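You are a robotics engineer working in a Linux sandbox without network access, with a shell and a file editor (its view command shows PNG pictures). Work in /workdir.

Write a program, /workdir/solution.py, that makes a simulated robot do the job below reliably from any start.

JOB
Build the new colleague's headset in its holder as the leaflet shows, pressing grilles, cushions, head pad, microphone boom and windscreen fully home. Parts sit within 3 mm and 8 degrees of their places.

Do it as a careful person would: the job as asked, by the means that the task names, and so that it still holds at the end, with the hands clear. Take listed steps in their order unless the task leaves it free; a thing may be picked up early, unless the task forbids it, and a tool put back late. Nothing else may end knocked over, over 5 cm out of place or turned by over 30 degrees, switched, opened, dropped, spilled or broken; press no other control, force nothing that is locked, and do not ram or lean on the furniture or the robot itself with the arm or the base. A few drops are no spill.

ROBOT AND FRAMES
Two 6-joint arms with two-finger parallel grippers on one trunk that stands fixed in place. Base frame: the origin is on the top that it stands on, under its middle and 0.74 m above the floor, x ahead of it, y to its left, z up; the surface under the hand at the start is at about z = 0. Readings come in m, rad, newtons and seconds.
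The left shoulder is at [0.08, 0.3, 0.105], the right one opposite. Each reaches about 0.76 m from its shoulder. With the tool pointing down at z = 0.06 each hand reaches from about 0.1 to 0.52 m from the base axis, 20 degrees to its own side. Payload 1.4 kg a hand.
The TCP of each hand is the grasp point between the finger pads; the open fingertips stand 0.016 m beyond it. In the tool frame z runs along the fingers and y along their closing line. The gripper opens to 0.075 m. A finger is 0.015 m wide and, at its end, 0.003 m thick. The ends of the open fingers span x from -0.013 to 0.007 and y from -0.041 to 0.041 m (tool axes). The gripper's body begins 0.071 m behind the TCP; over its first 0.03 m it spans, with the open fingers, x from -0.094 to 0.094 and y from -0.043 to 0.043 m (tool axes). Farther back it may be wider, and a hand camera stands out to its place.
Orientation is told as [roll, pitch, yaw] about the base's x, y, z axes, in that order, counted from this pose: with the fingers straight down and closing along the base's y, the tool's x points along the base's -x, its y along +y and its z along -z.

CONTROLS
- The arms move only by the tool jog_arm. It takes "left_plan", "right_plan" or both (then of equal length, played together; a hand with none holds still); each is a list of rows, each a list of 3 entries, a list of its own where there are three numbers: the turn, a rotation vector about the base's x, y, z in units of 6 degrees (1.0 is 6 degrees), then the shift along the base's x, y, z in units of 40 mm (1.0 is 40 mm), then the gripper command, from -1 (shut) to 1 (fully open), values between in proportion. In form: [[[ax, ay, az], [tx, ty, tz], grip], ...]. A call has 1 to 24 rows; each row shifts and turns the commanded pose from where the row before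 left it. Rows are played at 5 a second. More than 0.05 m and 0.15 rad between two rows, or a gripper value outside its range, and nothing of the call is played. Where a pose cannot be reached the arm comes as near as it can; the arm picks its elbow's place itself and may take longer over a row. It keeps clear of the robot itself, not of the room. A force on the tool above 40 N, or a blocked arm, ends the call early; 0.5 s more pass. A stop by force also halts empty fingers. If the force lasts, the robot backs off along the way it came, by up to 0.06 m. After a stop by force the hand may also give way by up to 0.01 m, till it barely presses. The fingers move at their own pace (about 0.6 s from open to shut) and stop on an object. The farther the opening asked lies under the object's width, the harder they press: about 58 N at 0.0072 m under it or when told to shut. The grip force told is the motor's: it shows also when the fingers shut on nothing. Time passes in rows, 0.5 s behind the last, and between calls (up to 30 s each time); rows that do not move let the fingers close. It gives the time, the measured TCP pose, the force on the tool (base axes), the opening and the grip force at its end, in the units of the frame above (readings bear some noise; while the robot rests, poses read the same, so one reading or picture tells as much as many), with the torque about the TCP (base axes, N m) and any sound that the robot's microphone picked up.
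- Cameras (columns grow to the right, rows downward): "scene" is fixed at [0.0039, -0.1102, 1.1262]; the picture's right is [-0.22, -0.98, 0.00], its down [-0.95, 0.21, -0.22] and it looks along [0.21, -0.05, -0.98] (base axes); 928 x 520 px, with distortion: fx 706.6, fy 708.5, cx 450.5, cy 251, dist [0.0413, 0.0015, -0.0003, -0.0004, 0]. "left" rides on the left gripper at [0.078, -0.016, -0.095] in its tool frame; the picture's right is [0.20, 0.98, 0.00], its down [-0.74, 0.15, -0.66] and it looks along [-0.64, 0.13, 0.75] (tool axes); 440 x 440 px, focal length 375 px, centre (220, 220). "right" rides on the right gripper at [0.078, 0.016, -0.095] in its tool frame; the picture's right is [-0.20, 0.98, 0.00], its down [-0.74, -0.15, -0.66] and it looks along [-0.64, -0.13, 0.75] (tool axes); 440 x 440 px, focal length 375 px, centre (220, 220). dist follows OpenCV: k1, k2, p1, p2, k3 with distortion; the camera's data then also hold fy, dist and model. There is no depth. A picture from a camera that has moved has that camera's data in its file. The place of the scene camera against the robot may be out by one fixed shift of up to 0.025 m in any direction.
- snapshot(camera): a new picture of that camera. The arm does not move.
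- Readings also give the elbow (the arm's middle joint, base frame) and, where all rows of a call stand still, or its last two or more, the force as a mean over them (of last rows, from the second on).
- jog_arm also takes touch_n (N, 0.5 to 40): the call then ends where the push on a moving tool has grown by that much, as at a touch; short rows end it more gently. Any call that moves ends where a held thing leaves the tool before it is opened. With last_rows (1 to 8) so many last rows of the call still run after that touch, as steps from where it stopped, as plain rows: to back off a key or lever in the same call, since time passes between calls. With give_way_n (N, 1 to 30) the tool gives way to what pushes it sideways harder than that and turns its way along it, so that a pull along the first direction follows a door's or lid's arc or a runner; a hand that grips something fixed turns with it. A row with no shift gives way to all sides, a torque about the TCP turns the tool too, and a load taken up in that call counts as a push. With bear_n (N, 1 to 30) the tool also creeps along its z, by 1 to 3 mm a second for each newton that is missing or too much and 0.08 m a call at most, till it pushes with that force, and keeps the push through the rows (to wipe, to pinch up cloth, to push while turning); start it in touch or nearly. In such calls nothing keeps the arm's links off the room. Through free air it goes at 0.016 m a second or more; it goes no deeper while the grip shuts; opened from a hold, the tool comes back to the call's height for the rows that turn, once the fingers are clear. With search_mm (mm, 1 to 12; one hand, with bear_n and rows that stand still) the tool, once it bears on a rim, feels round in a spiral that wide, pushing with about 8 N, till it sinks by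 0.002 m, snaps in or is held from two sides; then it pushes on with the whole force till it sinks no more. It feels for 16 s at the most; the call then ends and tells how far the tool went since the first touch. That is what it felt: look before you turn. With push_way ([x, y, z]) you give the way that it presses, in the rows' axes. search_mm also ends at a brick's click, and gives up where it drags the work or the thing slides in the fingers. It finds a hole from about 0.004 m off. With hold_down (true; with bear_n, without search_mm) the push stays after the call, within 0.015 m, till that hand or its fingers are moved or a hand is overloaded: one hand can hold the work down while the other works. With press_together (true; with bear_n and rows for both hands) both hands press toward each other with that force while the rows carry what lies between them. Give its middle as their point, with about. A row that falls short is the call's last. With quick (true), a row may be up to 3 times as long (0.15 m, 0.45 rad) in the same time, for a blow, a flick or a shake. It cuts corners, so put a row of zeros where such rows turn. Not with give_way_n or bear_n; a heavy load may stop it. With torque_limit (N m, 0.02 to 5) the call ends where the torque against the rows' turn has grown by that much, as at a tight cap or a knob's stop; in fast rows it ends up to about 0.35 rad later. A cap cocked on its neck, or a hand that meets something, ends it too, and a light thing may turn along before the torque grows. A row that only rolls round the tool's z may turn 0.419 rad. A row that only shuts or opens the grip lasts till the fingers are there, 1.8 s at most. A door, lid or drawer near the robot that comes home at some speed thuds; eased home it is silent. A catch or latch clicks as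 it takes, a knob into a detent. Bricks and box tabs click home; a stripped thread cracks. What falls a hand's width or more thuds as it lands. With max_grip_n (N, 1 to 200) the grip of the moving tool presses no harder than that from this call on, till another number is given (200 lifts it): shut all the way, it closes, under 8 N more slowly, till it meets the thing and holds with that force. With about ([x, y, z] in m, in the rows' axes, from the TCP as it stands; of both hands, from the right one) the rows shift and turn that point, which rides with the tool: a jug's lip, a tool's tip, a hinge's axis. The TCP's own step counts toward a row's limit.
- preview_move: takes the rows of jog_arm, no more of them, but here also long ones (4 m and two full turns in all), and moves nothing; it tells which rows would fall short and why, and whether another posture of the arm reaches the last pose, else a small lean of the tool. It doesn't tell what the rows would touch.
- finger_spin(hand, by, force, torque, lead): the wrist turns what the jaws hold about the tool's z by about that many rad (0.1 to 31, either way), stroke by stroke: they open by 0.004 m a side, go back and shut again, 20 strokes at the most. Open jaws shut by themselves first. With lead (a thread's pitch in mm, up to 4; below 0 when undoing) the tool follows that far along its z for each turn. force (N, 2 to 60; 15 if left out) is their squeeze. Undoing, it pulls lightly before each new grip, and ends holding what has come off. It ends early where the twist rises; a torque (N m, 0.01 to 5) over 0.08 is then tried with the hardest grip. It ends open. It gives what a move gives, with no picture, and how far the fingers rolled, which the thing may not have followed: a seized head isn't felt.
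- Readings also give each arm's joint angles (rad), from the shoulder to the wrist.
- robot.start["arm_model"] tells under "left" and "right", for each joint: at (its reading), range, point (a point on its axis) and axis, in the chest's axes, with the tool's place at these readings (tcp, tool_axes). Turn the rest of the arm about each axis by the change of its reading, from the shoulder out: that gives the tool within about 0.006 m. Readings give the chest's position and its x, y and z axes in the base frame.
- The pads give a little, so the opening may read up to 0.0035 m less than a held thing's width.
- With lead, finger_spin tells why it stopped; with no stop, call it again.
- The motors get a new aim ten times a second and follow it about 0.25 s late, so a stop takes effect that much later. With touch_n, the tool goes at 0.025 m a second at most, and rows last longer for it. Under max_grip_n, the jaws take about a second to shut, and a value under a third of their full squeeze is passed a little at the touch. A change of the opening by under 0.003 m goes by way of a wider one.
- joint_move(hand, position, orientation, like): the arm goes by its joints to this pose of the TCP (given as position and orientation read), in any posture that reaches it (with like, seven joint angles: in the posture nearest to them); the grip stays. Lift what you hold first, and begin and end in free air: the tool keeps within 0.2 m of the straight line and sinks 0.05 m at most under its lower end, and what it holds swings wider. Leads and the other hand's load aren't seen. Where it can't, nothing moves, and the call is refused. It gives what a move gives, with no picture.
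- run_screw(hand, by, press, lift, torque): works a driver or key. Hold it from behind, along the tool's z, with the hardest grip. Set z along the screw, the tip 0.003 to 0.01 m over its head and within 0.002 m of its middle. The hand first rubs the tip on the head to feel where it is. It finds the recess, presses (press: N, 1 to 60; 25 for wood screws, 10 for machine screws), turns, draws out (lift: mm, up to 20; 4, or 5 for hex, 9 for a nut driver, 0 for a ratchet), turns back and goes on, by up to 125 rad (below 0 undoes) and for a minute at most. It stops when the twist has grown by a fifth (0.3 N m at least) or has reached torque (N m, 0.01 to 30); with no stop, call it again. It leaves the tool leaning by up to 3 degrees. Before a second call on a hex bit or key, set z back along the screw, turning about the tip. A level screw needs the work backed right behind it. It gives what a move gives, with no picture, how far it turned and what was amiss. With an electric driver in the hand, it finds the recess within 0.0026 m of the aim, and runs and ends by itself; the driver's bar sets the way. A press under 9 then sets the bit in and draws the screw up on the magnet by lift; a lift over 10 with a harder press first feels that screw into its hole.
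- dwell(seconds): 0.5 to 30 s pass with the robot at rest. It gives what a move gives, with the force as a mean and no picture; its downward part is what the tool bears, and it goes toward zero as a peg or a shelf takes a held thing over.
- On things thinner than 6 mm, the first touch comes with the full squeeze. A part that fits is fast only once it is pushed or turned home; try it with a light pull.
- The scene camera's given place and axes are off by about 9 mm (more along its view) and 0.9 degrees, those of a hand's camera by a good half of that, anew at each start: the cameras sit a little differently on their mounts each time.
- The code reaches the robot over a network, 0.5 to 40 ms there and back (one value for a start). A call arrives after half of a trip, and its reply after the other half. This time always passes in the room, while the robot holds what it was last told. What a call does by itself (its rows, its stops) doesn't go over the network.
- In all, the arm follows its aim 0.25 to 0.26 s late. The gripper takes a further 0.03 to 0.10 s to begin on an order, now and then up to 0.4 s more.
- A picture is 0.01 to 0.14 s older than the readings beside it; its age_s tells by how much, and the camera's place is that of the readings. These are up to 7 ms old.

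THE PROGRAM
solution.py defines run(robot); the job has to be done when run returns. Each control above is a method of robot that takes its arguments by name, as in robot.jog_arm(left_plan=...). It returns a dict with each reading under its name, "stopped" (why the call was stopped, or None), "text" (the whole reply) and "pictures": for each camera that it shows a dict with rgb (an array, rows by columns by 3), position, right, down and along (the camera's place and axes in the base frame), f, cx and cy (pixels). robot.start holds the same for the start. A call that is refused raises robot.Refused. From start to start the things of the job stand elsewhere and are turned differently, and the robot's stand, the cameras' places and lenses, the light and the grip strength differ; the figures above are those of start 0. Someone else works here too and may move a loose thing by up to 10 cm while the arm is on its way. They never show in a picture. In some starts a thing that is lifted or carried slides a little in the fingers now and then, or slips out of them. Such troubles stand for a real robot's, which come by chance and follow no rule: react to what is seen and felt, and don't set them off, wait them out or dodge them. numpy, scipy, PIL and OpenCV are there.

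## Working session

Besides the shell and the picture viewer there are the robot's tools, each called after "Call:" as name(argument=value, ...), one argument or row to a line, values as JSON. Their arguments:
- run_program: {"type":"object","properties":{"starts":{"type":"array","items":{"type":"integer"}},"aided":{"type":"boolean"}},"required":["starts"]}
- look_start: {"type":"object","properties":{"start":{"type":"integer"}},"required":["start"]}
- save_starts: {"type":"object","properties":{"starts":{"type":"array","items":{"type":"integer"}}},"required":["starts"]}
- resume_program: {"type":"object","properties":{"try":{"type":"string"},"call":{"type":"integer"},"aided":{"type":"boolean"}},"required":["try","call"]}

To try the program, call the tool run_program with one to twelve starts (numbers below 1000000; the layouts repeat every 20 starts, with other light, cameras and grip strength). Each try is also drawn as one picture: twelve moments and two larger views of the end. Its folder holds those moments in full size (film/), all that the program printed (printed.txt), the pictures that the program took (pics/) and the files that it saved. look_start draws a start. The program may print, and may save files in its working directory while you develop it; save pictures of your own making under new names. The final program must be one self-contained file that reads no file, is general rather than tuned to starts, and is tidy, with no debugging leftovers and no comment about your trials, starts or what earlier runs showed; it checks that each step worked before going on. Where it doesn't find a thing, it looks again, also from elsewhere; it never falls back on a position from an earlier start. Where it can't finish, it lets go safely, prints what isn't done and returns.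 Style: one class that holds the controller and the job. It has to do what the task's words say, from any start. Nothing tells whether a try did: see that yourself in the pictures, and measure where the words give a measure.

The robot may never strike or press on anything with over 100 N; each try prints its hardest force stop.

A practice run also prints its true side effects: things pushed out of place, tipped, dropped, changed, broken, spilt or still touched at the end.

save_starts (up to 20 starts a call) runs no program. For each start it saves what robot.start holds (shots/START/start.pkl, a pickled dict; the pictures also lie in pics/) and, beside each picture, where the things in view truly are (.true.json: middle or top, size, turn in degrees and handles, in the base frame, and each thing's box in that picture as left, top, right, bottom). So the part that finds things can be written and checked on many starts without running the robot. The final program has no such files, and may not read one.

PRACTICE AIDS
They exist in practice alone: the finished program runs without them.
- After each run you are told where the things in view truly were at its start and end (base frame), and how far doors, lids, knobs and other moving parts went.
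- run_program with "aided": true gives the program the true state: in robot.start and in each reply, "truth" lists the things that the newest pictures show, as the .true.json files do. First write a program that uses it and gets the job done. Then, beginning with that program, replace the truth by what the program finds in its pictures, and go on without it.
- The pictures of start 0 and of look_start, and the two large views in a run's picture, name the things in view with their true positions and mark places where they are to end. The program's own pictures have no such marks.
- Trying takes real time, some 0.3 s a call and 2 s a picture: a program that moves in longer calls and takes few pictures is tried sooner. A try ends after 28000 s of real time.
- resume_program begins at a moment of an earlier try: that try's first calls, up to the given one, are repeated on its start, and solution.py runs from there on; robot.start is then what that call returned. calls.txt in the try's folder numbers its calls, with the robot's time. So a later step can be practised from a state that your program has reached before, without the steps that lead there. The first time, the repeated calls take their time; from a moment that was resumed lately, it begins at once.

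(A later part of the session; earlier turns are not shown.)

```bash
cd /workdir; ./tr.sh 050_start93 428 620 | head -250; cat src/2_shapes.py | tail -150
```

```text
[428] CHECK True cushion 0.75 [ 0. -0.3 0. ]
[428] < mount True
[428] < carry_out None
[428] > carry_out head pad
glance [428]
[431] > pick right head pad
[437] learn see_part WIDE 0.49 sup 0.56 n 200 surp 1 [ 0.8 0.1 1.3 -29.1 1.6 -15.2]
[439] learn see_part ok sup 0.55 n 204 surp 2 [ 2.1 -0.7 -1.4 -1.2 6.3 -0.8]
[440] press 2 F [0.6 0.4 4.2]
[441] FEEL True shift 0.2 tip now 5.2 F [0.6, 0.4, 4.2] mount [ 0. 0. -0.]
[443] learn see_part ok sup 0.55 n 199 surp 0 [ 0.2 -0.1 -0. 0. -0.4 -0.1]
[445] learn see_part ok sup 0.55 n 203 surp 0 [-0. -0.1 0. -0.2 0.3 -0.4]
[447] learn see_part ok sup 0.56 n 202 surp 0 [ 0.7 -0.3 -0.6 0.2 2.1 -0.6]
[449] learn see_part ok sup 0.55 n 197 surp 0 [ 0.6 -0.2 -0.4 0.1 1.1 -0. ]
[452] < pick True
[452] > put_down right
[457] learn see_held WIDE 0.47 sup 0.56 n 133 surp 0 [ 0.3 0.8 0.6 -2.7 7.9 1.4]
[459] press 2 F [ 0.4 -0.4 5.6]
[460] LETGO slant 1 w 22.7
[462] < put_down None
[462] > pick right head pad
[467] learn see_part ok sup 0.55 n 178 surp 0 [-0.7 0.6 -0.6 -1.3 -2. -2.2]
[469] learn see_part ok sup 0.58 n 213 surp 2 [-0.3 -0.6 -1.4 -2. -5.9 2.8]
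[470] press 2 F [-0.9 2.5 7.3]
[471] FEEL True shift 0.9 tip now 1.6 F [-0.9, 2.5, 7.3] mount [ 0. 0. -0.]
[473] learn see_part ok sup 0.61 n 214 surp 1 [ 0.4 0.6 -0. -1. 0.6 -2.4]
[475] learn see_part ok sup 0.61 n 215 surp 1 [ 0.2 0.8 0.4 -1.3 -0.3 -2.3]
[478] < pick True
[478] > mount right head pad
[482] work True [ 1. 0.4 40.3 4.4 -8.1 6.7] w 22.7
[484] work True [ 1.3 -0.9 23.5 2.5 -4.6 3.8] w 22.7
[486] work True [ 1.3 -0.4 23. 7.3 -6.8 1.5] w 22.7
[488] work True [-1. 0.3 21. 12. 1.3 -3.1] w 22.7
[490] work True [-0.7 0.2 20.9 14.1 0.5 -3.1] w 22.7
[491] press 0 F [1.6 0.3 0.3]
[492] work True [-0.1 -0.7 11.5 2.5 0.4 -2.2] w 22.7
[493] press 0 F [ 1.2 0.6 -0.2]
[494] work True [ 0. 0. 1.8 4. -0.1 0.2] w 22.7
[495] press 0 F [2.2 1.8 2.1]
[496] work True [ 0.3 -0. 0. 3.3 -2.6 0.5] w 22.7
[497] press 3 F [-0.8 -1.9 4.2]
[498] work True [ 0.3 1.1 -1.7 16.4 0.7 1.4] w 22.7
[499] press 6 F [2.3 0.5 7.9]
[500] work True [ 0.3 1.4 -2.1 16.8 0.8 2.7] w 22.7
[501] press 9 F [ 0.5 -1.1 11.3]
[502] work True [ 0.4 1.5 -2.4 17.9 1.2 1.5] w 22.7
[502] < push_home True
[506] BACK True stayed 0.42 came 0.18 moved 6.4 w 26.6
[508] CHECK True head pad 0.51 [0.1 0.1 0. ]
[508] < mount True
[508] < carry_out None
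[508] > carry_out microphone boom
[508] > poke head pad
[508] < poke None
[508] > poke cushion
[514] press 3 F [ 0. -0.4 4.8]
[515] press 6 F [-1.3 0.2 7.5]
[516] press 9 F [0.1 0.2 9.8]
[517] press 12 F [ 0.1 -0.6 15.1]
[518] press 15 F [-1.5 -0.5 17. ]
[519] press 18 F [-1.6 -2. 17.3]
[520] press 21 F [-0.6 -0.9 24.2]
[523] < poke None
[523] > poke cushion
[528] press 3 F [1.8 0.6 6.7]
[529] press 6 F [-1.2 -0.7 8.6]
[530] press 9 F [-1.8 0.3 9.9]
[531] press 12 F [-0.5 0.6 13.1]
[532] press 15 F [-0.8 -1.4 17.3]
[533] press 18 F [-0.2 -1.8 20. ]
[534] press 21 F [-0.8 -1.4 23.5]
[537] < poke None
[537] > poke grille
[542] press 3 F [-1.4 -0.8 2.4]
[543] press 6 F [-0.7 0.5 7.7]
[544] press 9 F [-0.6 0.3 9.4]
[545] press 12 F [-1.4 -0.4 12.6]
[546] press 15 F [-1.3 -0.7 16. ]
[547] press 18 F [-0.6 0.1 20.3]
[548] press 21 F [-0.9 -0.1 20.7]
[551] < poke None
[551] > poke grille
[556] press 3 F [-0.1 -0.2 6.9]
[557] press 6 F [ 0. -1. 9.7]
[558] press 9 F [ 1.5 -0.4 14.6]
[559] press 12 F [-0.5 1.4 15.9]
[560] press 15 F [-0.4 0.4 18.5]
[561] press 18 F [-1. 0.8 21.1]
[562] press 21 F [-1.7 0.7 22.8]
[563] HEARD pop
[565] < poke None
[565] > poke head pad
[565] < poke None
[565] > poke cushion
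[570] press 3 F [ 0.6 -1. 6. ]
[571] press 6 F [ 0.3 -0.8 9.5]
[572] press 9 F [ 0.4 -1.2 11.8]
[573] press 12 F [-0.4 -0.7 13.4]
[574] press 15 F [-1.6 -2.3 16.3]
[575] press 18 F [-1.8 -1.7 22.7]
[576] press 21 F [-1.6 -0.5 25.8]
[579] < poke None
[579] > poke cushion
[584] HEARD snap
[584] press 3 F [-0.6 0.2 6. ]
[587] < poke None
[587] > poke grille
[592] press 3 F [-0.7 -1.6 3.4]
[593] press 6 F [ 0.7 -0.4 7.3]
[594] press 9 F [-0.5 0. 10.6]
[595] press 12 F [-0.5 1. 14.1]
[596] press 15 F [-1.7 0.5 15.1]
[597] press 18 F [-0.8 2.2 20.7]
[598] press 21 F [-1.2 0.4 22. ]
[601] < poke None
[601] > poke grille
[606] press 3 F [0.7 0.2 7.5]
[607] press 6 F [0.4 0.9 8.8]
[608] press 9 F [ 0.2 0.9 11.3]
[609] press 12 F [ 0.2 0.2 14.1]
[610] press 15 F [-0.1 0.1 17.7]
[611] press 18 F [-0.5 0. 20.5]
[612] press 21 F [-0.6 -0.6 22.6]
[613] HEARD pop
[615] < poke None
[615] > pick left microphone boom
BOOM = part_kind(
    "microphone boom", (129, 12, 12),
    [piece(lathe([(1.7, 50.4), (1.7, 61.3), (0.6, 63.7)], axis=0, sides=16), "warm", 1),
     piece(lathe([(3.8, 22.4), (5.9, 26.2), (5.9, 50.4)], axis=0, sides=24), "dark", 2),
     piece(lathe([(3.1, -43.3), (3.1, 22.4)], axis=0, sides=16), "warm", 2),
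     piece(lathe([(4.1, -66.4), (6, -64), (6, -46.3), (4, -43.3)], axis=0, sides=24), "warm", 2)],
    [("dark", line((29, 47), 0, 0)), ("table", line((-60, 50), (-17, 17), -3)), ("near thing", line((-60, 10), 0, 0)),
     ("not dark", line((-60, -44), 0, 2)), ("table", box((-78, 76), (-4, 4), (-3,)))],
    (34, 0, 0.5), 12, range(0, 360, 5), ANY_ROLL, HALF_TURN, lying=True)
WINDSCREEN = part_kind(
    "windscreen", (30, 23, 23),
    [piece(lathe([(3.2, -15), (6.8, -13), (9.4, -10), (10.8, -6), (11.2, -1), (10.8, 5), (10.5, 10), (8.8, 14.2)],
                 axis=0, sides=32), "orange", 1),
     piece(lathe([(6, 14.2)], axis=0, sides=24), "dark", 2, ((1, 0, 0), 0.25))],
    [("orange", ring(6, 2)), ("not orange", ring(20)), ("table", ring(29, -8))],
    (0, 0, -2), 22.5, range(0, 360, 30), ANY_ROLL, HALF_TURN, lying=True)
KINDS = (BOARD, BATTERY, SPEAKER, GRILLE, CUSHION, PAD, BOOM, WINDSCREEN)

# What tells a part however it lies: its tint, and the colours at points on it with the way that these face
# (None: every way).
BOARD.tint, BOARD.faces = "green", [("green", ring(3, 5), None)]
BATTERY.tint, BATTERY.faces = "blue", [
    ("blue", line((-8, 8), 0, 5.5), None), ("not plain", line((-8, 8), 0, 11), UP), ("plain", line((-8, 8), 0, 0), -UP),
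    *[("plain", line((-8, 8), 6.5 * k, 5.5), (0, k, 0)) for k in (-1, 1)]]
SPEAKER.tint, SPEAKER.faces = "thing", [
    ("thing", ring(12, 5), None), ("orange", ring(10, 11), UP), ("not orange", ring(10), -UP)]
GRILLE.tint, GRILLE.faces = "thing", [
    ("thing", ring(18, 5), None), ("not orange", ring(8, 5), None),
    ("not dark", ring(21, 10), UP), ("not dark", ring(22), -UP)]
CUSHION.tint, CUSHION.faces = "dark", [("dark", ring(20, 18), None)]
PAD.tint, PAD.faces = "by red", [
    ("red", line((-20, 20), -11.5, 12), (0, -1, 0)), ("not red", line((-20, 20), 11.5, 12), (0, 1, 0)),
    ("red", line((-20, 20), -5, 24), UP), ("not red", line((-20, 20), 6, 24), UP), ("red", line((-20, 20), -5, 0), -UP)]
BOOM.tint, BOOM.faces = "dark", [("dark", line((29, 47), 0, 0), None), ("not dark", line((-60, -48), 0, 0), None)]
WINDSCREEN.tint, WINDSCREEN.faces = "orange", [("orange", line((-8, 8), 0, 0), None)]


def slant(kind, T):
    """By how much a part at T is tipped from the way it should lie."""
    return np.arccos(np.clip(np.hypot(T[..., 0, 0], T[..., 1, 0]) if kind.lying else T[..., 2, 2], -1, 1))


def lies_flat(kind, T):
    return slant(kind, T) < 0.2 and abs(T[2, 3] - kind.rest) < 0.008


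def grips_anyhow(kind, T):
    """For each way in which the fingers may close on a part that lies anyhow at T: its width, the grips and their cost,
    which is low for a deep, upright grip from which the hand can turn the part right."""
    ways = np.roll(ring(1, count=24), int(kind.lying), 1) if kind.round or kind.lying else np.r_[np.eye(3), -np.eye(3)]
    heights, tilts = np.arange(0, 0.007, 0.002), np.radians(np.arange(-48, 49, 6))
    for way in ways[abs(ways @ T[2, :3]) < 0.6]:
        x, y, z = T[:3, :3] @ way
        level = pose((T @ kind.core)[:3, 3]) @ spun(2, np.arctan2(-x, y)) @ spun(0, np.arcsin(z))
        tools = level @ pose(np.outer(heights, UP))[:, None] @ spun(1, tilts) @ DOWN @ pose(-PADS)
        after = slant(kind, spun(1, tilts)[:, None, None] @ DOWN @ inverse(tools) @ T).min(0)
        cost = 2 * after + 1 + tools[..., 2, 2] + 50 * heights[:, None] + abs(z)
        width = kind.width if kind.round or kind.lying else kind.size @ abs(way)
        yield width, (inverse(T) @ tools).reshape(-1, 4, 4), cost.ravel()


def build_step(kind, place, stroke, forces, poke=None, yaw=0, way=-UP, lean=45, leeway=20, wobble=0):
    """place, yaw: a part's seat in the holder's frame; stroke, way: how far and which way it goes in; forces: the
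    pushes (N) to try in turn; lean: how far the hand may lean there; leeway: how far the part may have slid in the
    fingers; wobble: by how much a stuck part is rocked. Parts that snap in have a poke: where on them the
    fingertips can press, and how far apart."""
    x, y, z = np.array(place) * MM
    return Record(kind=kind, seat=flat(x, y, yaw * DEG, z), stroke=stroke * MM, way=np.array(way, float), forces=forces,
                  snaps=poke is not None, poke=poke and np.array(poke) * MM, lean=lean * DEG, leeway=leeway * MM,
                  wobble=wobble * DEG)


GENTLY, FIRMLY, PATIENTLY = (0, 2, 4), (0, 3, 6, 9, 12, 15, 18, 21), (0, 3, 5, *[7] * 5, *[10] * 6)
STEPS = [build_step(BOARD, (0, CUP, 34), 3, GENTLY, yaw=90, lean=12, leeway=3),
         build_step(BATTERY, (0, -CUP, 34), 3, GENTLY, yaw=90, lean=12, leeway=3),
         *[build_step(SPEAKER, (0, y, 46), 4, GENTLY, lean=26) for y in (CUP, -CUP)],
         *[build_step(GRILLE, (0, y, 50), 7, FIRMLY, (0, 0, 10, 6)) for y in (CUP, -CUP)],
         *[build_step(CUSHION, (0, y, 44.3), 16, FIRMLY, (0, 0, 26, 42)) for y in (CUP, -CUP)],
         build_step(PAD, (147.2, 0, 32), 19.5, FIRMLY, (0, 5, 24, 4), yaw=-90),
         build_step(BOOM, (-97.2, CUP, 37), 13.5, FIRMLY, (-71, 0, -4, 2), way=(1, 0, 0), lean=62),
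         build_step(WINDSCREEN, (-159, CUP, 37), 20, PATIENTLY, (-19, 0, -4, 2), way=(1, 0, 0), wobble=4.5)]


# ---------------------------------------------------------------- room taken by things

def solid(T, size, rounding=0.0):
    """A box around T whose upright edges are rounded."""
    return Record(back=inverse(T), half=np.array(size) / 2 - (rounding, rounding, 0), rounding=rounding)


TRUNK = [solid(pose(), (0.11, 0.11, 0.16), 0.055), solid(pose((-0.04, 0, 0.3)), (0.14, 0.07, 0.5))]
FOOT_PLATE = np.array([80, 205, 6])

# The headset's frame in detail, in the holder's frame: walls, posts and floors of the cups, the socket and the band.
FRAME_SOLIDS = [solid(T @ pose((x * MM, 0, 0)), np.multiply(size, MM), rounding * MM) for side in (-1, 1)
                for x, size, rounding, angles in ((23.9, (3.2, 9, 100), 0, range(0, 360, 20)),
                                                  (0, (66, 66, 74), 33, [0]),
                                                  (27, (3.6, 10, 88), 0, range(0, 360, 20)),
                                                  (20, (5, 5, 100), 0, range(45, 360, 90)))
                for T in flat(0, side * CUP * MM, np.radians(angles))]
FRAME_SOLIDS += [solid(pose((-0.036, CUP * MM, 0)), (0.022, 0.015, 0.087))]
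FRAME_SOLIDS += [solid(flat(*(a + b) / 2, np.arctan2(*(b - a)[::-1])), (np.linalg.norm(b - a), 0.005, 0.103))
                 for a, b in zip(BAND * MM, BAND[1:] * MM)]


def part_solid(kind, T):
    return solid(T @ kind.middle, kind.size, kind.size[0] / 2 * kind.round)


def gaps(solids, points):
    """The distance of each point from the nearest solid."""
    least = np.full(points.shape[:-1], 1.0)
    for s in solids:
        x, y, z = np.moveaxis(abs(points @ s.back[:3, :3].T + s.back[:3, 3]) - s.half, -1, 0)
        side = np.hypot(np.maximum(x, 0), np.maximum(y, 0)) + np.minimum(np.maximum(x, y), 0) - s.rounding
        least = np.minimum(least, np.hypot(np.maximum(side, 0), np.maximum(z, 0)) + np.minimum(np.maximum(side, z), 0))
    return least


def hand_balls(side, opening):
    """Balls (x, y, z, radius) in the tool's frame: those of the fingers, and those of the rest of the hand."""
    rows = ((4.5, -4.5, 2, 14.5, 1.5), (4.5, -10, 3, 9, 2), (4, -15, 4, 3, 2.4), (3.5, -20, 4, -4, 2.8),
            (3, -25, 5, -11, 3.4), (2, -31, 4, -18, 4.6), (2, -36, 5, -26, 6), (1, -45, 4, -35, 8),
            (0, -56, 4, -45, 10))
    finger = np.array([(x, radius + opening / 2 / MM, z, radius) for front, back, count, z, thick in rows
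                       for x, radius in np.linspace((front, thick), (back, max(1.5, thick / 2)), count)]) * MM
    body = [(x, y, -78, 22) for x in (-78, -44, -10) for y in (-24, 24)]
    body += [(78, 16 * side, -95, 27), (35, 8 * side, -112, 14), (-44, 0, -120, 40), (-44, 0, -165, 40)]
    return np.r_[finger, finger * (1, -1, 1, 1)], np.array(body) * MM


def link_balls(points):
    """Balls along an arm's links, from the foot to the wrist, given the points on its joints' axes."""
    shares = ((-0.7, 0), (0, 0.2, 0.4, 0.6, 0.8), (0, 0.25, 0.5, 0.75), (0, 1))
    centres = [points[..., a, :] * (1 - t) + points[..., a + 1, :] * t for a, ts in enumerate(shares) for t in ts]
    return np.stack(centres, -2), np.array([42, 48, 52, 35, 35, 35, 40, 50, 45, 42, 42, 45, 42]) * MM


def arm_balls(model, side, q):
    """Centres and radii of the balls that make up a whole arm, the fingers as one."""
    state, body = forward(model, q), np.r_[hand_balls(side, 0)[1], [(-0.015, 0, -0.025, 0.05)]]
    links, radii = link_balls(state.points)
    return np.r_[links, carry(state.tool, body[:, :3])], np.r_[radii, body[:, 3]]


def part_balls(kind):
    radius = kind.size[1:].min() / 2
    spans = [np.linspace(-1, 1, int(np.ceil(half / radius))) * (half - radius) for half in kind.size / 2]
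    centres = carry(kind.middle, box(*spans))
    return np.c_[centres, np.full(len(centres), radius)]
```

```bash
cd /workdir; cat src/4_control.py
```

```text
# ---------------------------------------------------------------- the controller and the job

OPEN = 0.075
FRICTION = np.array([5, 10, 9, 6, 6, 7]) * 1e-3  # rad by which each joint trails its aim
STIFFNESS = np.array([80, 80, 80, 10, 10, 10])  # N m per rad
JOINT_SETS = np.arange(1, 64)[:, None] >> np.arange(6) & 1
PARKED = np.array([-1.0, -0.45, 1.9, 1.25, np.pi / 2, 0])
LOOKOUTS = np.array([PARKED, [-1.6, -0.2, 1.6, 1.25, np.pi / 2, -1.9], [0.2, -0.4, 1.5, 1.5, 1.75, -1.9]])

# Where along the holder a hand looks to calibrate itself, from how far, how far rolled (degrees) and how wide open.
CALIBRATION_VIEWS = ((0.05, 0.27, 0, OPEN), (0.03, 0.2, -70, 0.02), (0.03, 0.2, 70, 0.045), (0.01, 0.15, 0, OPEN))

# The estimate holds for each arm its joints' offsets, their sag per metre of lever, their wander from posture to
# posture, their backlash since the last move and a nudge of its camera; then nudges of the holder and the part at hand.
OFFSET, SAG, WANDER, BACKLASH, MOUNT = np.arange(30).reshape(5, 6)
HOLDER, PART = 60 + np.arange(12).reshape(2, 6)
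ARM_DOUBT = np.r_[[25] * 6, [0, 20, 20, 50, 50, 50], [2.5] * 6, [2.5, 1, 1, 1.3, 1.5, 1.5], [5] * 3, [10] * 3] * 1e-3

CELL = 0.004
TABLE_GRID = (260, 420)
TABLE = box(*[(np.arange(count) - first) * CELL for count, first in zip(TABLE_GRID, (40, 210))], (0,))


def row(step, opening):
    """A row of a plan, in the robot's units."""
    return [list(step[3:] / (6 * DEG)), list(step[:3] / 0.04), 2 * opening / OPEN - 1]


class HeadsetBuilder:
    """Finds the holder and the parts, calibrates the arms by what their cameras see, and builds the headset."""

    def __init__(self, robot):
        self.robot, self.reading = robot, robot.start
        self.arms = [self.new_arm("left", -1, 0), self.new_arm("right", 1, 30)]
        self.x = np.zeros(72)
        self.P = np.diag(np.r_[ARM_DOUBT, ARM_DOUBT, np.zeros(12)] ** 2)
        self.holder_anchor = self.part_anchor = self.leaflet = self.scene_eye = None
        self.loose, self.mounted, self.tried, self.dropped = [], [], [], {}
        self.snaps = self.pops = 0
        self.bare, self.odds = np.zeros(len(TABLE), bool), np.ones(len(TABLE))
        self.random = np.random.default_rng(0)

    def new_arm(self, name, side, first):
        eye = Rotation.from_matrix([[-0.2018 * side, -0.7395, -0.6422], [0.9794, -0.1524 * side, -0.1323 * side],
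                                    [0, -0.6557, 0.755]]).as_matrix()
        arm = Record(name=name, side=side, first=first, eye=pose((0.078, 0.016 * side, -0.095), eye), grip=OPEN,
                     model=arm_model(self.reading["arm_model"][name], self.reading["chest position"]),
                     held=None, caught=None, calibrated=False, lag=0.7 * FRICTION, barred=[])
        arm.aim, arm.parked = self.joints(arm), arm_balls(arm.model, side, PARKED)
        return arm

    # ------------------------------------------------------------ where things are

    def joints(self, arm):
        return np.array(self.reading[arm.name + "_joint angles"])[JOINTS]

    def width(self, arm):
        return self.reading[arm.name + "_gripper_width"]

    def holds(self, arm):
        return arm.caught[0] < self.width(arm) < arm.caught[1]

    def other(self, arm):
        return self.arms[arm is self.arms[0]]

    def bend(self, arm, q, x):
        """By how much the joints truly stand beyond their readings."""
        own = x[..., arm.first:]
        lever = forward(arm.model, q).jacobian[..., 2, :]
        return own[..., OFFSET] + own[..., WANDER] + own[..., BACKLASH] + own[..., SAG] * lever

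    def tool(self, arm, x=None):
        q = self.joints(arm)
        read = pose(self.reading[arm.name + "_position"],
                    Rotation.from_euler("xyz", self.reading[arm.name + "_orientation"]).as_matrix()) @ DOWN
        bent = q + self.bend(arm, q, self.x if x is None else x)
        return nudge(read, step_between(forward(arm.model, q).tool, forward(arm.model, bent).tool))

    def eye(self, arm, x):
        return nudge(arm.eye, x[..., arm.first + MOUNT])

    def camera(self, arm, x):
        return self.tool(arm, x) @ self.eye(arm, x)

    def holder(self, x=None):
        return nudge(self.holder_anchor, (self.x if x is None else x)[..., HOLDER])

    def part(self, x=None):
        """The pose of the part at hand: in the tool's frame while it is held, else in the base frame."""
        return nudge(self.part_anchor, (self.x if x is None else x)[..., PART])

    def solve(self, arm, T):
        """The joint readings that truly put the tool at T, and their room to the limits."""
        q, room = backward(arm.model, T, self.x[arm.first + OFFSET])
        return q + self.x[arm.first + OFFSET] - self.bend(arm, q, self.x), room

    def forget(self, states, doubt):
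        self.x[states], self.P[states], self.P[:, states] = 0, 0, 0
        self.P[np.ix_(states, states)] = doubt

    def loosen(self, states, doubt):
        self.P[np.ix_(states, states)] += doubt

    def expect(self, pose_of, blur):
        """A pose that follows from the estimate, how it changes with it, and its covariance with blur added."""
        poses = pose_of(self.x + 1e-5 * np.eye(len(self.x) + 1, len(self.x), -1))
        slope = step_between(poses[0], poses[1:]).T / 1e-5
        return Record(pose=poses[0], slope=slope, doubt=slope @ self.P @ slope.T + blur)

    def learn(self, view, shape, seen_as, states, slack, least=0.25, starts=None, lead=0.0):
        """Fits a shape that should stand at seen_as(x) in the camera's frame, and corrects the estimate by it.
        Where it fits poorly, it is sought farther around, as if these states had changed (by the covariance slack).
        least: the support that a fit needs; lead: by how much more support than usual a farther fit must win."""
        blur = edge_doubt(view, shape, seen_as(self.x))
        expected, tight = self.expect(seen_as, blur), self.P.copy()
        found = best_fit(view, shape, expected.pose, expected.doubt, [expected.pose], 4)
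        if found.support < 0.52 or starts is not None:
            self.loosen(states, slack)
            wide = self.expect(seen_as, blur)
            starts = shifted(wide.pose, AROUND) if starts is None else starts
            other = best_fit(view, shape, wide.pose, wide.doubt, starts, 7)
            needed = max(found.support + 0.03 + lead + 7 / (other.count + 8), least + 0.05)
            if other.support > needed and other.count > 0.6 * found.count:
                expected, found = wide, other
            else:
                self.P = tight
        if found.support < least:
            return False
        before = self.x.copy()
        for _ in range(2):
            gain = self.P @ expected.slope.T @ np.linalg.inv(expected.doubt)
            self.x = before + gain @ (step_between(expected.pose, found.pose) + expected.slope @ (self.x - before))
            doubt, expected = expected.doubt, self.expect(seen_as, blur)
        self.P -= gain @ (doubt - np.linalg.inv(np.linalg.inv(doubt) + found.information)) @ gain.T
        return True

    # ------------------------------------------------------------ keeping clear

    def solids(self, without=None, frame=True, parts=True):
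        """What the arms must not meet. The headset's frame and the loose parts, or one of them, may be left out."""
        found = TRUNK + [solid(flat(*arm.model.point[0, :2]), FOOT_PLATE * MM) for arm in self.arms]
        found += [part_solid(p.kind, p.pose) for p in self.loose if parts and p is not without and p.sure]
        if self.holder_anchor is not None:
            H = self.holder()
            found.append(solid(H @ pose((0.0668, 0, 0)), (0.205, 0.2, 0.06)))
            found += [solid(H @ pose((0.066, y, 0)), (0.03, 0.05, 0.016)) for y in (-0.1, 0.1)]
            found += [part_solid(s.kind, H @ s.seat) for s in self.mounted]
            if frame:
                found += [solid(H @ pose((0.063, 0, 0.041)), (0.185, 0.166, 0.022), 0.03),
                          solid(H @ pose((-0.036, CUP * MM, 0.037)), (0.022, 0.015, 0.014))]
            foot, width = (flat(0.2, 0), 0.7) if self.leaflet is None else (self.leaflet, 0.44)
            found.append(solid(H @ foot @ LEAFLET_FACE @ pose((0.08, 0, 0.14)), (0.17, width, 0.34)))
        return found

    def clearance(self, arm, q, opening, solids, floor, load=None):
        """For rows of joint readings, with the other arm parked: the least room (m) around the arm, its fingers
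        and their load, and the height of the fingers and the load over the floor."""
        state = forward(arm.model, q + self.bend(arm, q, self.x))
        fingers, body = hand_balls(arm.side, opening)
        fingers = fingers if load is None else np.r_[fingers, load]
        hand = np.r_[fingers, body]
        centres, (links, link_radii) = carry(state.tool, hand[:, :3]), link_balls(state.points)
        own = np.linalg.norm(centres[:, :, None] - links[:, None, :6], axis=-1) - hand[:, 3:] - link_radii[:6]
        centres, radii = np.concatenate([centres, links[:, 5:]], 1), np.r_[hand[:, 3], link_radii[5:]]
        heights = centres[..., 2] - radii
        radii[len(fingers):] += 0.008
        others, other_radii = self.other(arm).parked
        apart = np.linalg.norm(centres[:, len(fingers):, None] - others, axis=-1)
        apart -= radii[len(fingers):, None] + other_radii
        room = np.min([(gaps(solids, centres) - radii).min(1), own.min((1, 2)) - 0.008, apart.min((1, 2)) - 0.02,
                       gaps(TRUNK, links[:, 7:9]).min(1) - 0.08, heights[:, len(fingers):].min(1) - 0.007], 0)
        return room, heights[:, :len(fingers)].min(1) - floor

    def load(self, arm):
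        if arm.held is not None:
            balls = part_balls(arm.held)
            return np.c_[carry(self.part(), balls[:, :3]), balls[:, 3]]

    def rate(self, arm, T, opening, solids, floor=0.001, load=None):
        """The cost of tool poses: low where joints and hand have room, infinite where they can't be taken."""
        q, play = self.solve(arm, T.reshape(-1, 4, 4))
        cost, ok = np.full(len(q), np.inf), play > 0.04
        if ok.any():
            room, height = self.clearance(arm, q[ok], opening, solids, floor, load)
            crowded = np.clip(1 - room / 0.012, 0, 1) ** 2 + 0.5 * np.clip(1 - play[ok] / 0.2, 0, 1) ** 2
            cost[ok] = np.where((room > 0.001) & (height > 0), crowded, np.inf)
        failed = sum(np.exp(-np.square((q - posture) / 0.2).sum(1)) for posture in arm.barred)
        return (cost + np.where(failed < 1.3, failed, np.inf)).reshape(T.shape[:-2])

    def effort(self, arm, T):
        return np.linalg.norm((self.solve(arm, T)[0] - self.joints(arm)) * (1, 1, 1, 0.6, 0.6, 0.4), axis=-1)

    def route(self, arm, goal, room):
        """Joint postures that lead to a goal with this much room, less only toward the ends; or None."""
        ends = np.array([self.joints(arm), goal])
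        tools = forward(arm.model, ends).tool
        lifted, play = backward(arm.model, np.vstack([shifted(tools, z * UP) for z in (0.02, 0.045, 0.08, 0.13)]))
        share = self.random.uniform(-0.1, 1.1, (30, 1))
        vias = np.tile(PARKED, (30, 1)) + self.random.normal(0, 0.25, (30, 6))
        vias[:, [0, 5]] = (ends[0] * (1 - share) + ends[1] * share)[:, [0, 5]]
        nodes = np.vstack([ends, lifted[play > 0.02], np.clip(vias, *(arm.model.limits + (0.05, -0.05)).T)])
        lengths = np.linalg.norm((nodes[:, None] - nodes) * (1, 1, 1, 0.6, 0.6, 0.4), axis=-1) + 0.02
        solids, load, opening = self.solids(), self.load(arm), max(self.width(arm), arm.grip)

        def margin(q):
            return np.minimum(*self.clearance(arm, q, opening, solids, 0.02, load))

        def blocked(a, b):
            q = np.linspace(nodes[a], nodes[b], 2 + int(lengths[a, b] / 0.03))
            allowed = at_ends - 0.002 + 0.2 * distance(forward(arm.model, q).tool[:, None], tools)
            return (margin(q) < np.minimum(allowed.min(1), room)).any()

        at_ends, refusals = margin(ends), 0
        while refusals < 4:
            total, toward = dijkstra(lengths, indices=1, return_predecessors=True)
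            if not np.isfinite(total[0]):
                break
            path = [0]
            while path[-1] != 1:
                path.append(toward[path[-1]])
            legs = list(zip(path, path[1:]))
            cut = [leg for leg in legs if blocked(*leg)]
            if not cut:
                cut, refusals = [legs[i] for i in self.refused_leg(arm, nodes[path])], refusals + 1
            if not cut:
                return list(nodes[path])
            for a, b in cut:
                lengths[a, b] = lengths[b, a] = np.inf

    def refused_leg(self, arm, postures):
        """Asks the robot whether it can go through these postures. Lists the first leg that it can't, if any."""
        count = max(24 // (len(postures) - 1), 1)
        q = np.vstack([np.linspace(a, b, count + 1)[1:] for a, b in zip(postures, postures[1:])])[:24]
        tools = forward(arm.model, np.vstack([arm.aim, q])).tool
        rows = [row(s, arm.grip) for s in step_between(tools[:-1], tools[1:])]
        reply = self.robot.preview_move(**{arm.name + "_plan": rows})
        return [(int(number) - 1) // count for number in re.findall(r"fall short: row (\d+)", reply["text"])]

    # ------------------------------------------------------------ moving

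    def listen(self, reply):
        """Counts the catches that snap in and those that pop out again."""
        self.snaps += reply.get("heard", "").count("snap")
        self.pops += reply.get("heard", "").count("pop")

    def play(self, arm, aims, touching=False, **options):
        """Leads the aims of an arm's joints through these values, a row each. False if it was stopped.
        Raises InterruptedError if the held part leaves the fingers."""
        path = forward(arm.model, np.vstack([arm.aim, aims])).tool
        rows, before, whole = [], self.joints(arm), True
        for s in step_between(path[:-1], path[1:]):
            count = 1 + int(max(np.linalg.norm(s[:3]) / 0.045, np.linalg.norm(s[3:]) / 0.14))
            rows += [row(s / count, arm.grip)] * count
        while rows and whole:
            self.reading = self.robot.jog_arm(**{arm.name + "_plan": rows[:24]}, **options)
            whole = not self.reading["stopped"] and not any("out of reach" in key for key in self.reading)
            self.listen(self.reading)
            rows = rows[24:]
        q = self.joints(arm)
        if not whole and not self.reading["stopped"]:
            arm.barred.append(aims[-1])
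        arm.aim = np.array(aims[-1]) if whole else q
        free = np.linalg.norm(self.reading[arm.name + "_ft_force"]) < 4 or (abs(arm.aim - q) < 4 * FRICTION).all()
        if free and not touching:
            arm.aim = q + np.clip(arm.aim - q, -1.5 * FRICTION, 1.5 * FRICTION)
        kept, wander = np.exp(-np.linalg.norm(q - before) / 1.5), arm.first + WANDER
        self.x[wander] *= kept
        self.P[wander] *= kept
        self.P[:, wander] *= kept
        self.P[wander, wander] += (1 - kept ** 2) * ARM_DOUBT[WANDER] ** 2
        self.forget(arm.first + BACKLASH, np.diag(ARM_DOUBT[BACKLASH] ** 2))
        if arm.held is not None and (not self.holds(arm) or "left the tool" in str(self.reading["stopped"])):
            raise InterruptedError(arm)
        return whole

    def follow(self, arm, postures, speed=1.0):
        """Moves smoothly through joint postures."""
        q = np.vstack([np.linspace(a, b, 30) for a, b in zip(postures, postures[1:])])
        tools = forward(arm.model, q).tool
        steps = step_between(tools[:-1], tools[1:])
        needs = [np.linalg.norm(steps[:, :3], axis=1) / 0.028, np.linalg.norm(steps[:, 3:], axis=1) / 0.09,
                 abs(np.diff(q, axis=0)).max(1) / 0.1]
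        rows = np.r_[0, np.cumsum(np.max(needs, 0))] / speed
        t = np.linspace(0, 1, 3 + int(rows[-1]))[1:]
        aims = np.stack([np.interp(rows[-1] * t * t * (3 - 2 * t), rows, angles) for angles in q.T], -1)
        aims += FRICTION * np.clip((postures[-1] - postures[-2]) / 0.01, -1, 1)
        return self.play(arm, np.r_[aims, aims[-1:]])

    def move(self, arm, goal):
        """Takes an arm by a clear way to a posture, or very near it if its own body is in the way. Else False."""
        if self.clearance(arm, self.joints(arm)[None], self.width(arm), self.solids(), 0)[0][0] < -0.002:
            self.lift(arm)
        postures = self.route(arm, goal, 0.022) or self.route(arm, goal, 0.012)
        if postures is None and self.tool(arm)[2, 3] < 0.1 and self.lift(arm):
            postures = self.route(arm, goal, 0.012)
        return postures is not None and (self.follow(arm, postures, 1.0 if arm.held is None else 0.7)
                                         or not self.reading["stopped"] and abs(self.joints(arm) - goal).max() < 0.08)

    def travel(self, arm, T):
        """Takes the tool to T, with the other arm out of the way. False if it doesn't get there."""
        self.park(self.other(arm))
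        goal, play = self.solve(arm, T)
        return play > 0 and self.move(arm, goal)

    def park(self, arm):
        if not any(abs(self.joints(arm) - PARKED).max() < 0.1 or self.move(arm, PARKED) for _ in range(4)):
            raise RuntimeError(f"the {arm.name} arm finds no clear way back")

    def shift(self, arm, way):
        """A short, straight move that is taken up again where the robot breaks it off."""
        T = shifted(self.tool(arm), way)
        return any(self.steer(arm, T) for _ in range(3))

    def lift(self, arm):
        return self.shift(arm, 0.04 * (upward(self.tool(arm)) if arm.held is None else UP))

    def missing(self, arm, T):
        """The joint steps that bring the tool from where it is to T."""
        return self.solve(arm, T)[0] - self.solve(arm, self.tool(arm))[0]

    def steer(self, arm, T, pace=0.012):
        """A short, straight move to T, pace metres a row, that makes up for the joints' friction."""
        q, need = self.joints(arm), self.missing(arm, T)
        way = np.sign(need) * (abs(need) > 0.002)
        end = np.where(way == 0, arm.aim, way * np.maximum(way * (q + need) + FRICTION, way * (arm.aim + 0.7 * need)))
        count = 1 + int(max(distance(self.tool(arm), T) / pace, abs(need).max() / 0.07))
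        return self.play(arm, end - np.r_[np.linspace(1, 0, count + 1)[1:], 0][:, None] * need * abs(way))

    def trim(self, arm, T, point, way, across, along):
        """Moves those joints that best bring a point of the tool to where it is at T. A joint that sticks can't
        make small steps, so it backs away and comes anew. True if the point lies within the tolerances already."""
        q, now = self.joints(arm), self.tool(arm)
        J = forward(arm.model, q).jacobian
        J[:3] += np.cross(J[3:], now[:3, :3] @ point, axis=0)
        scale = np.diag([1 / across] * 3 + [1 / (0.018 + 10 * across)] * 3)
        scale[:3, :3] += np.outer(way, way) * (1 / along - 1 / across)
        error = scale @ step_between(now @ pose(point), T @ pose(point))
        if np.linalg.norm(error) < 1:
            return True
        A = scale @ J * JOINT_SETS[:, None]
        steps = np.linalg.solve(A.mT @ A + 400 * np.eye(6), A.mT @ error[:, None])
        best = (((error[:, None] - A @ steps) ** 2).sum((1, 2)) + ((0.002 * A) ** 2).sum((1, 2))).argmin()
        moved, side = JOINT_SETS[best], np.where(way @ J[:3] < -0.03, -1, 1)
        end = np.where(moved, q + steps[best, :, 0] + side * arm.lag, arm.aim)
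        back = end - moved * side * (2 * FRICTION + 0.008)
        if self.play(arm, [back, back, back, end, end], touching=True):
            arm.lag += 0.4 * moved * (np.clip(side * (end - self.joints(arm)), 0, 1.5 * FRICTION) - arm.lag)
        return False

    def set_grip(self, arm, opening, **options):
        arm.grip = float(np.clip(opening, 0, OPEN))
        self.play(arm, [arm.aim] * 3, touching=True, **options)

    def press(self, arm, T, point, force):
        """Moves toward T and lets a point of the tool push with this force against what holds it back."""
        q, need, lever = self.joints(arm), self.missing(arm, T), self.tool(arm)[:3, :3] @ point
        need = need + forward(arm.model, q).jacobian.T @ np.r_[force, np.cross(lever, force)] / STIFFNESS
        end = np.where(abs(need) > 0.003, q + need + np.sign(need) * FRICTION, arm.aim)
        rows = 3 + int(abs(end - arm.aim).max() / 0.02)
        return self.play(arm, np.r_[np.linspace(arm.aim, end, rows)[1:], [end]], touching=True)

    def relax(self, arm):
        """Takes the push off the tool."""
        self.play(arm, np.linspace(arm.aim, self.joints(arm), 4)[1:], touching=True)

    def feel_table(self, arm):
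        """Lets the open fingertips touch the table and corrects the estimate. False if they meet something else."""
        corners = TIPS + box((-0.006, 0.006), (self.width(arm) / 2 + 0.001) * np.array([-1, 1]), (0,))
        tip = corners[carry(self.tool(arm), corners)[:, 2].argmin()]
        self.press(arm, shifted(self.tool(arm), -(carry(self.tool(arm), [tip])[0, 2] + 0.003) * UP), tip, -1.5 * UP)
        expected = self.expect(lambda x: self.tool(arm, x) @ pose(tip), spread(0.0004, 0))
        height, slope, doubt = expected.pose[2, 3] + 0.0005, expected.slope[2], expected.doubt[2, 2]
        if height < 0.006:
            gain = self.P @ slope / doubt
            self.x -= gain * height
            self.P -= np.outer(gain, gain) * doubt
        self.relax(arm)
        return height < 0.006
```

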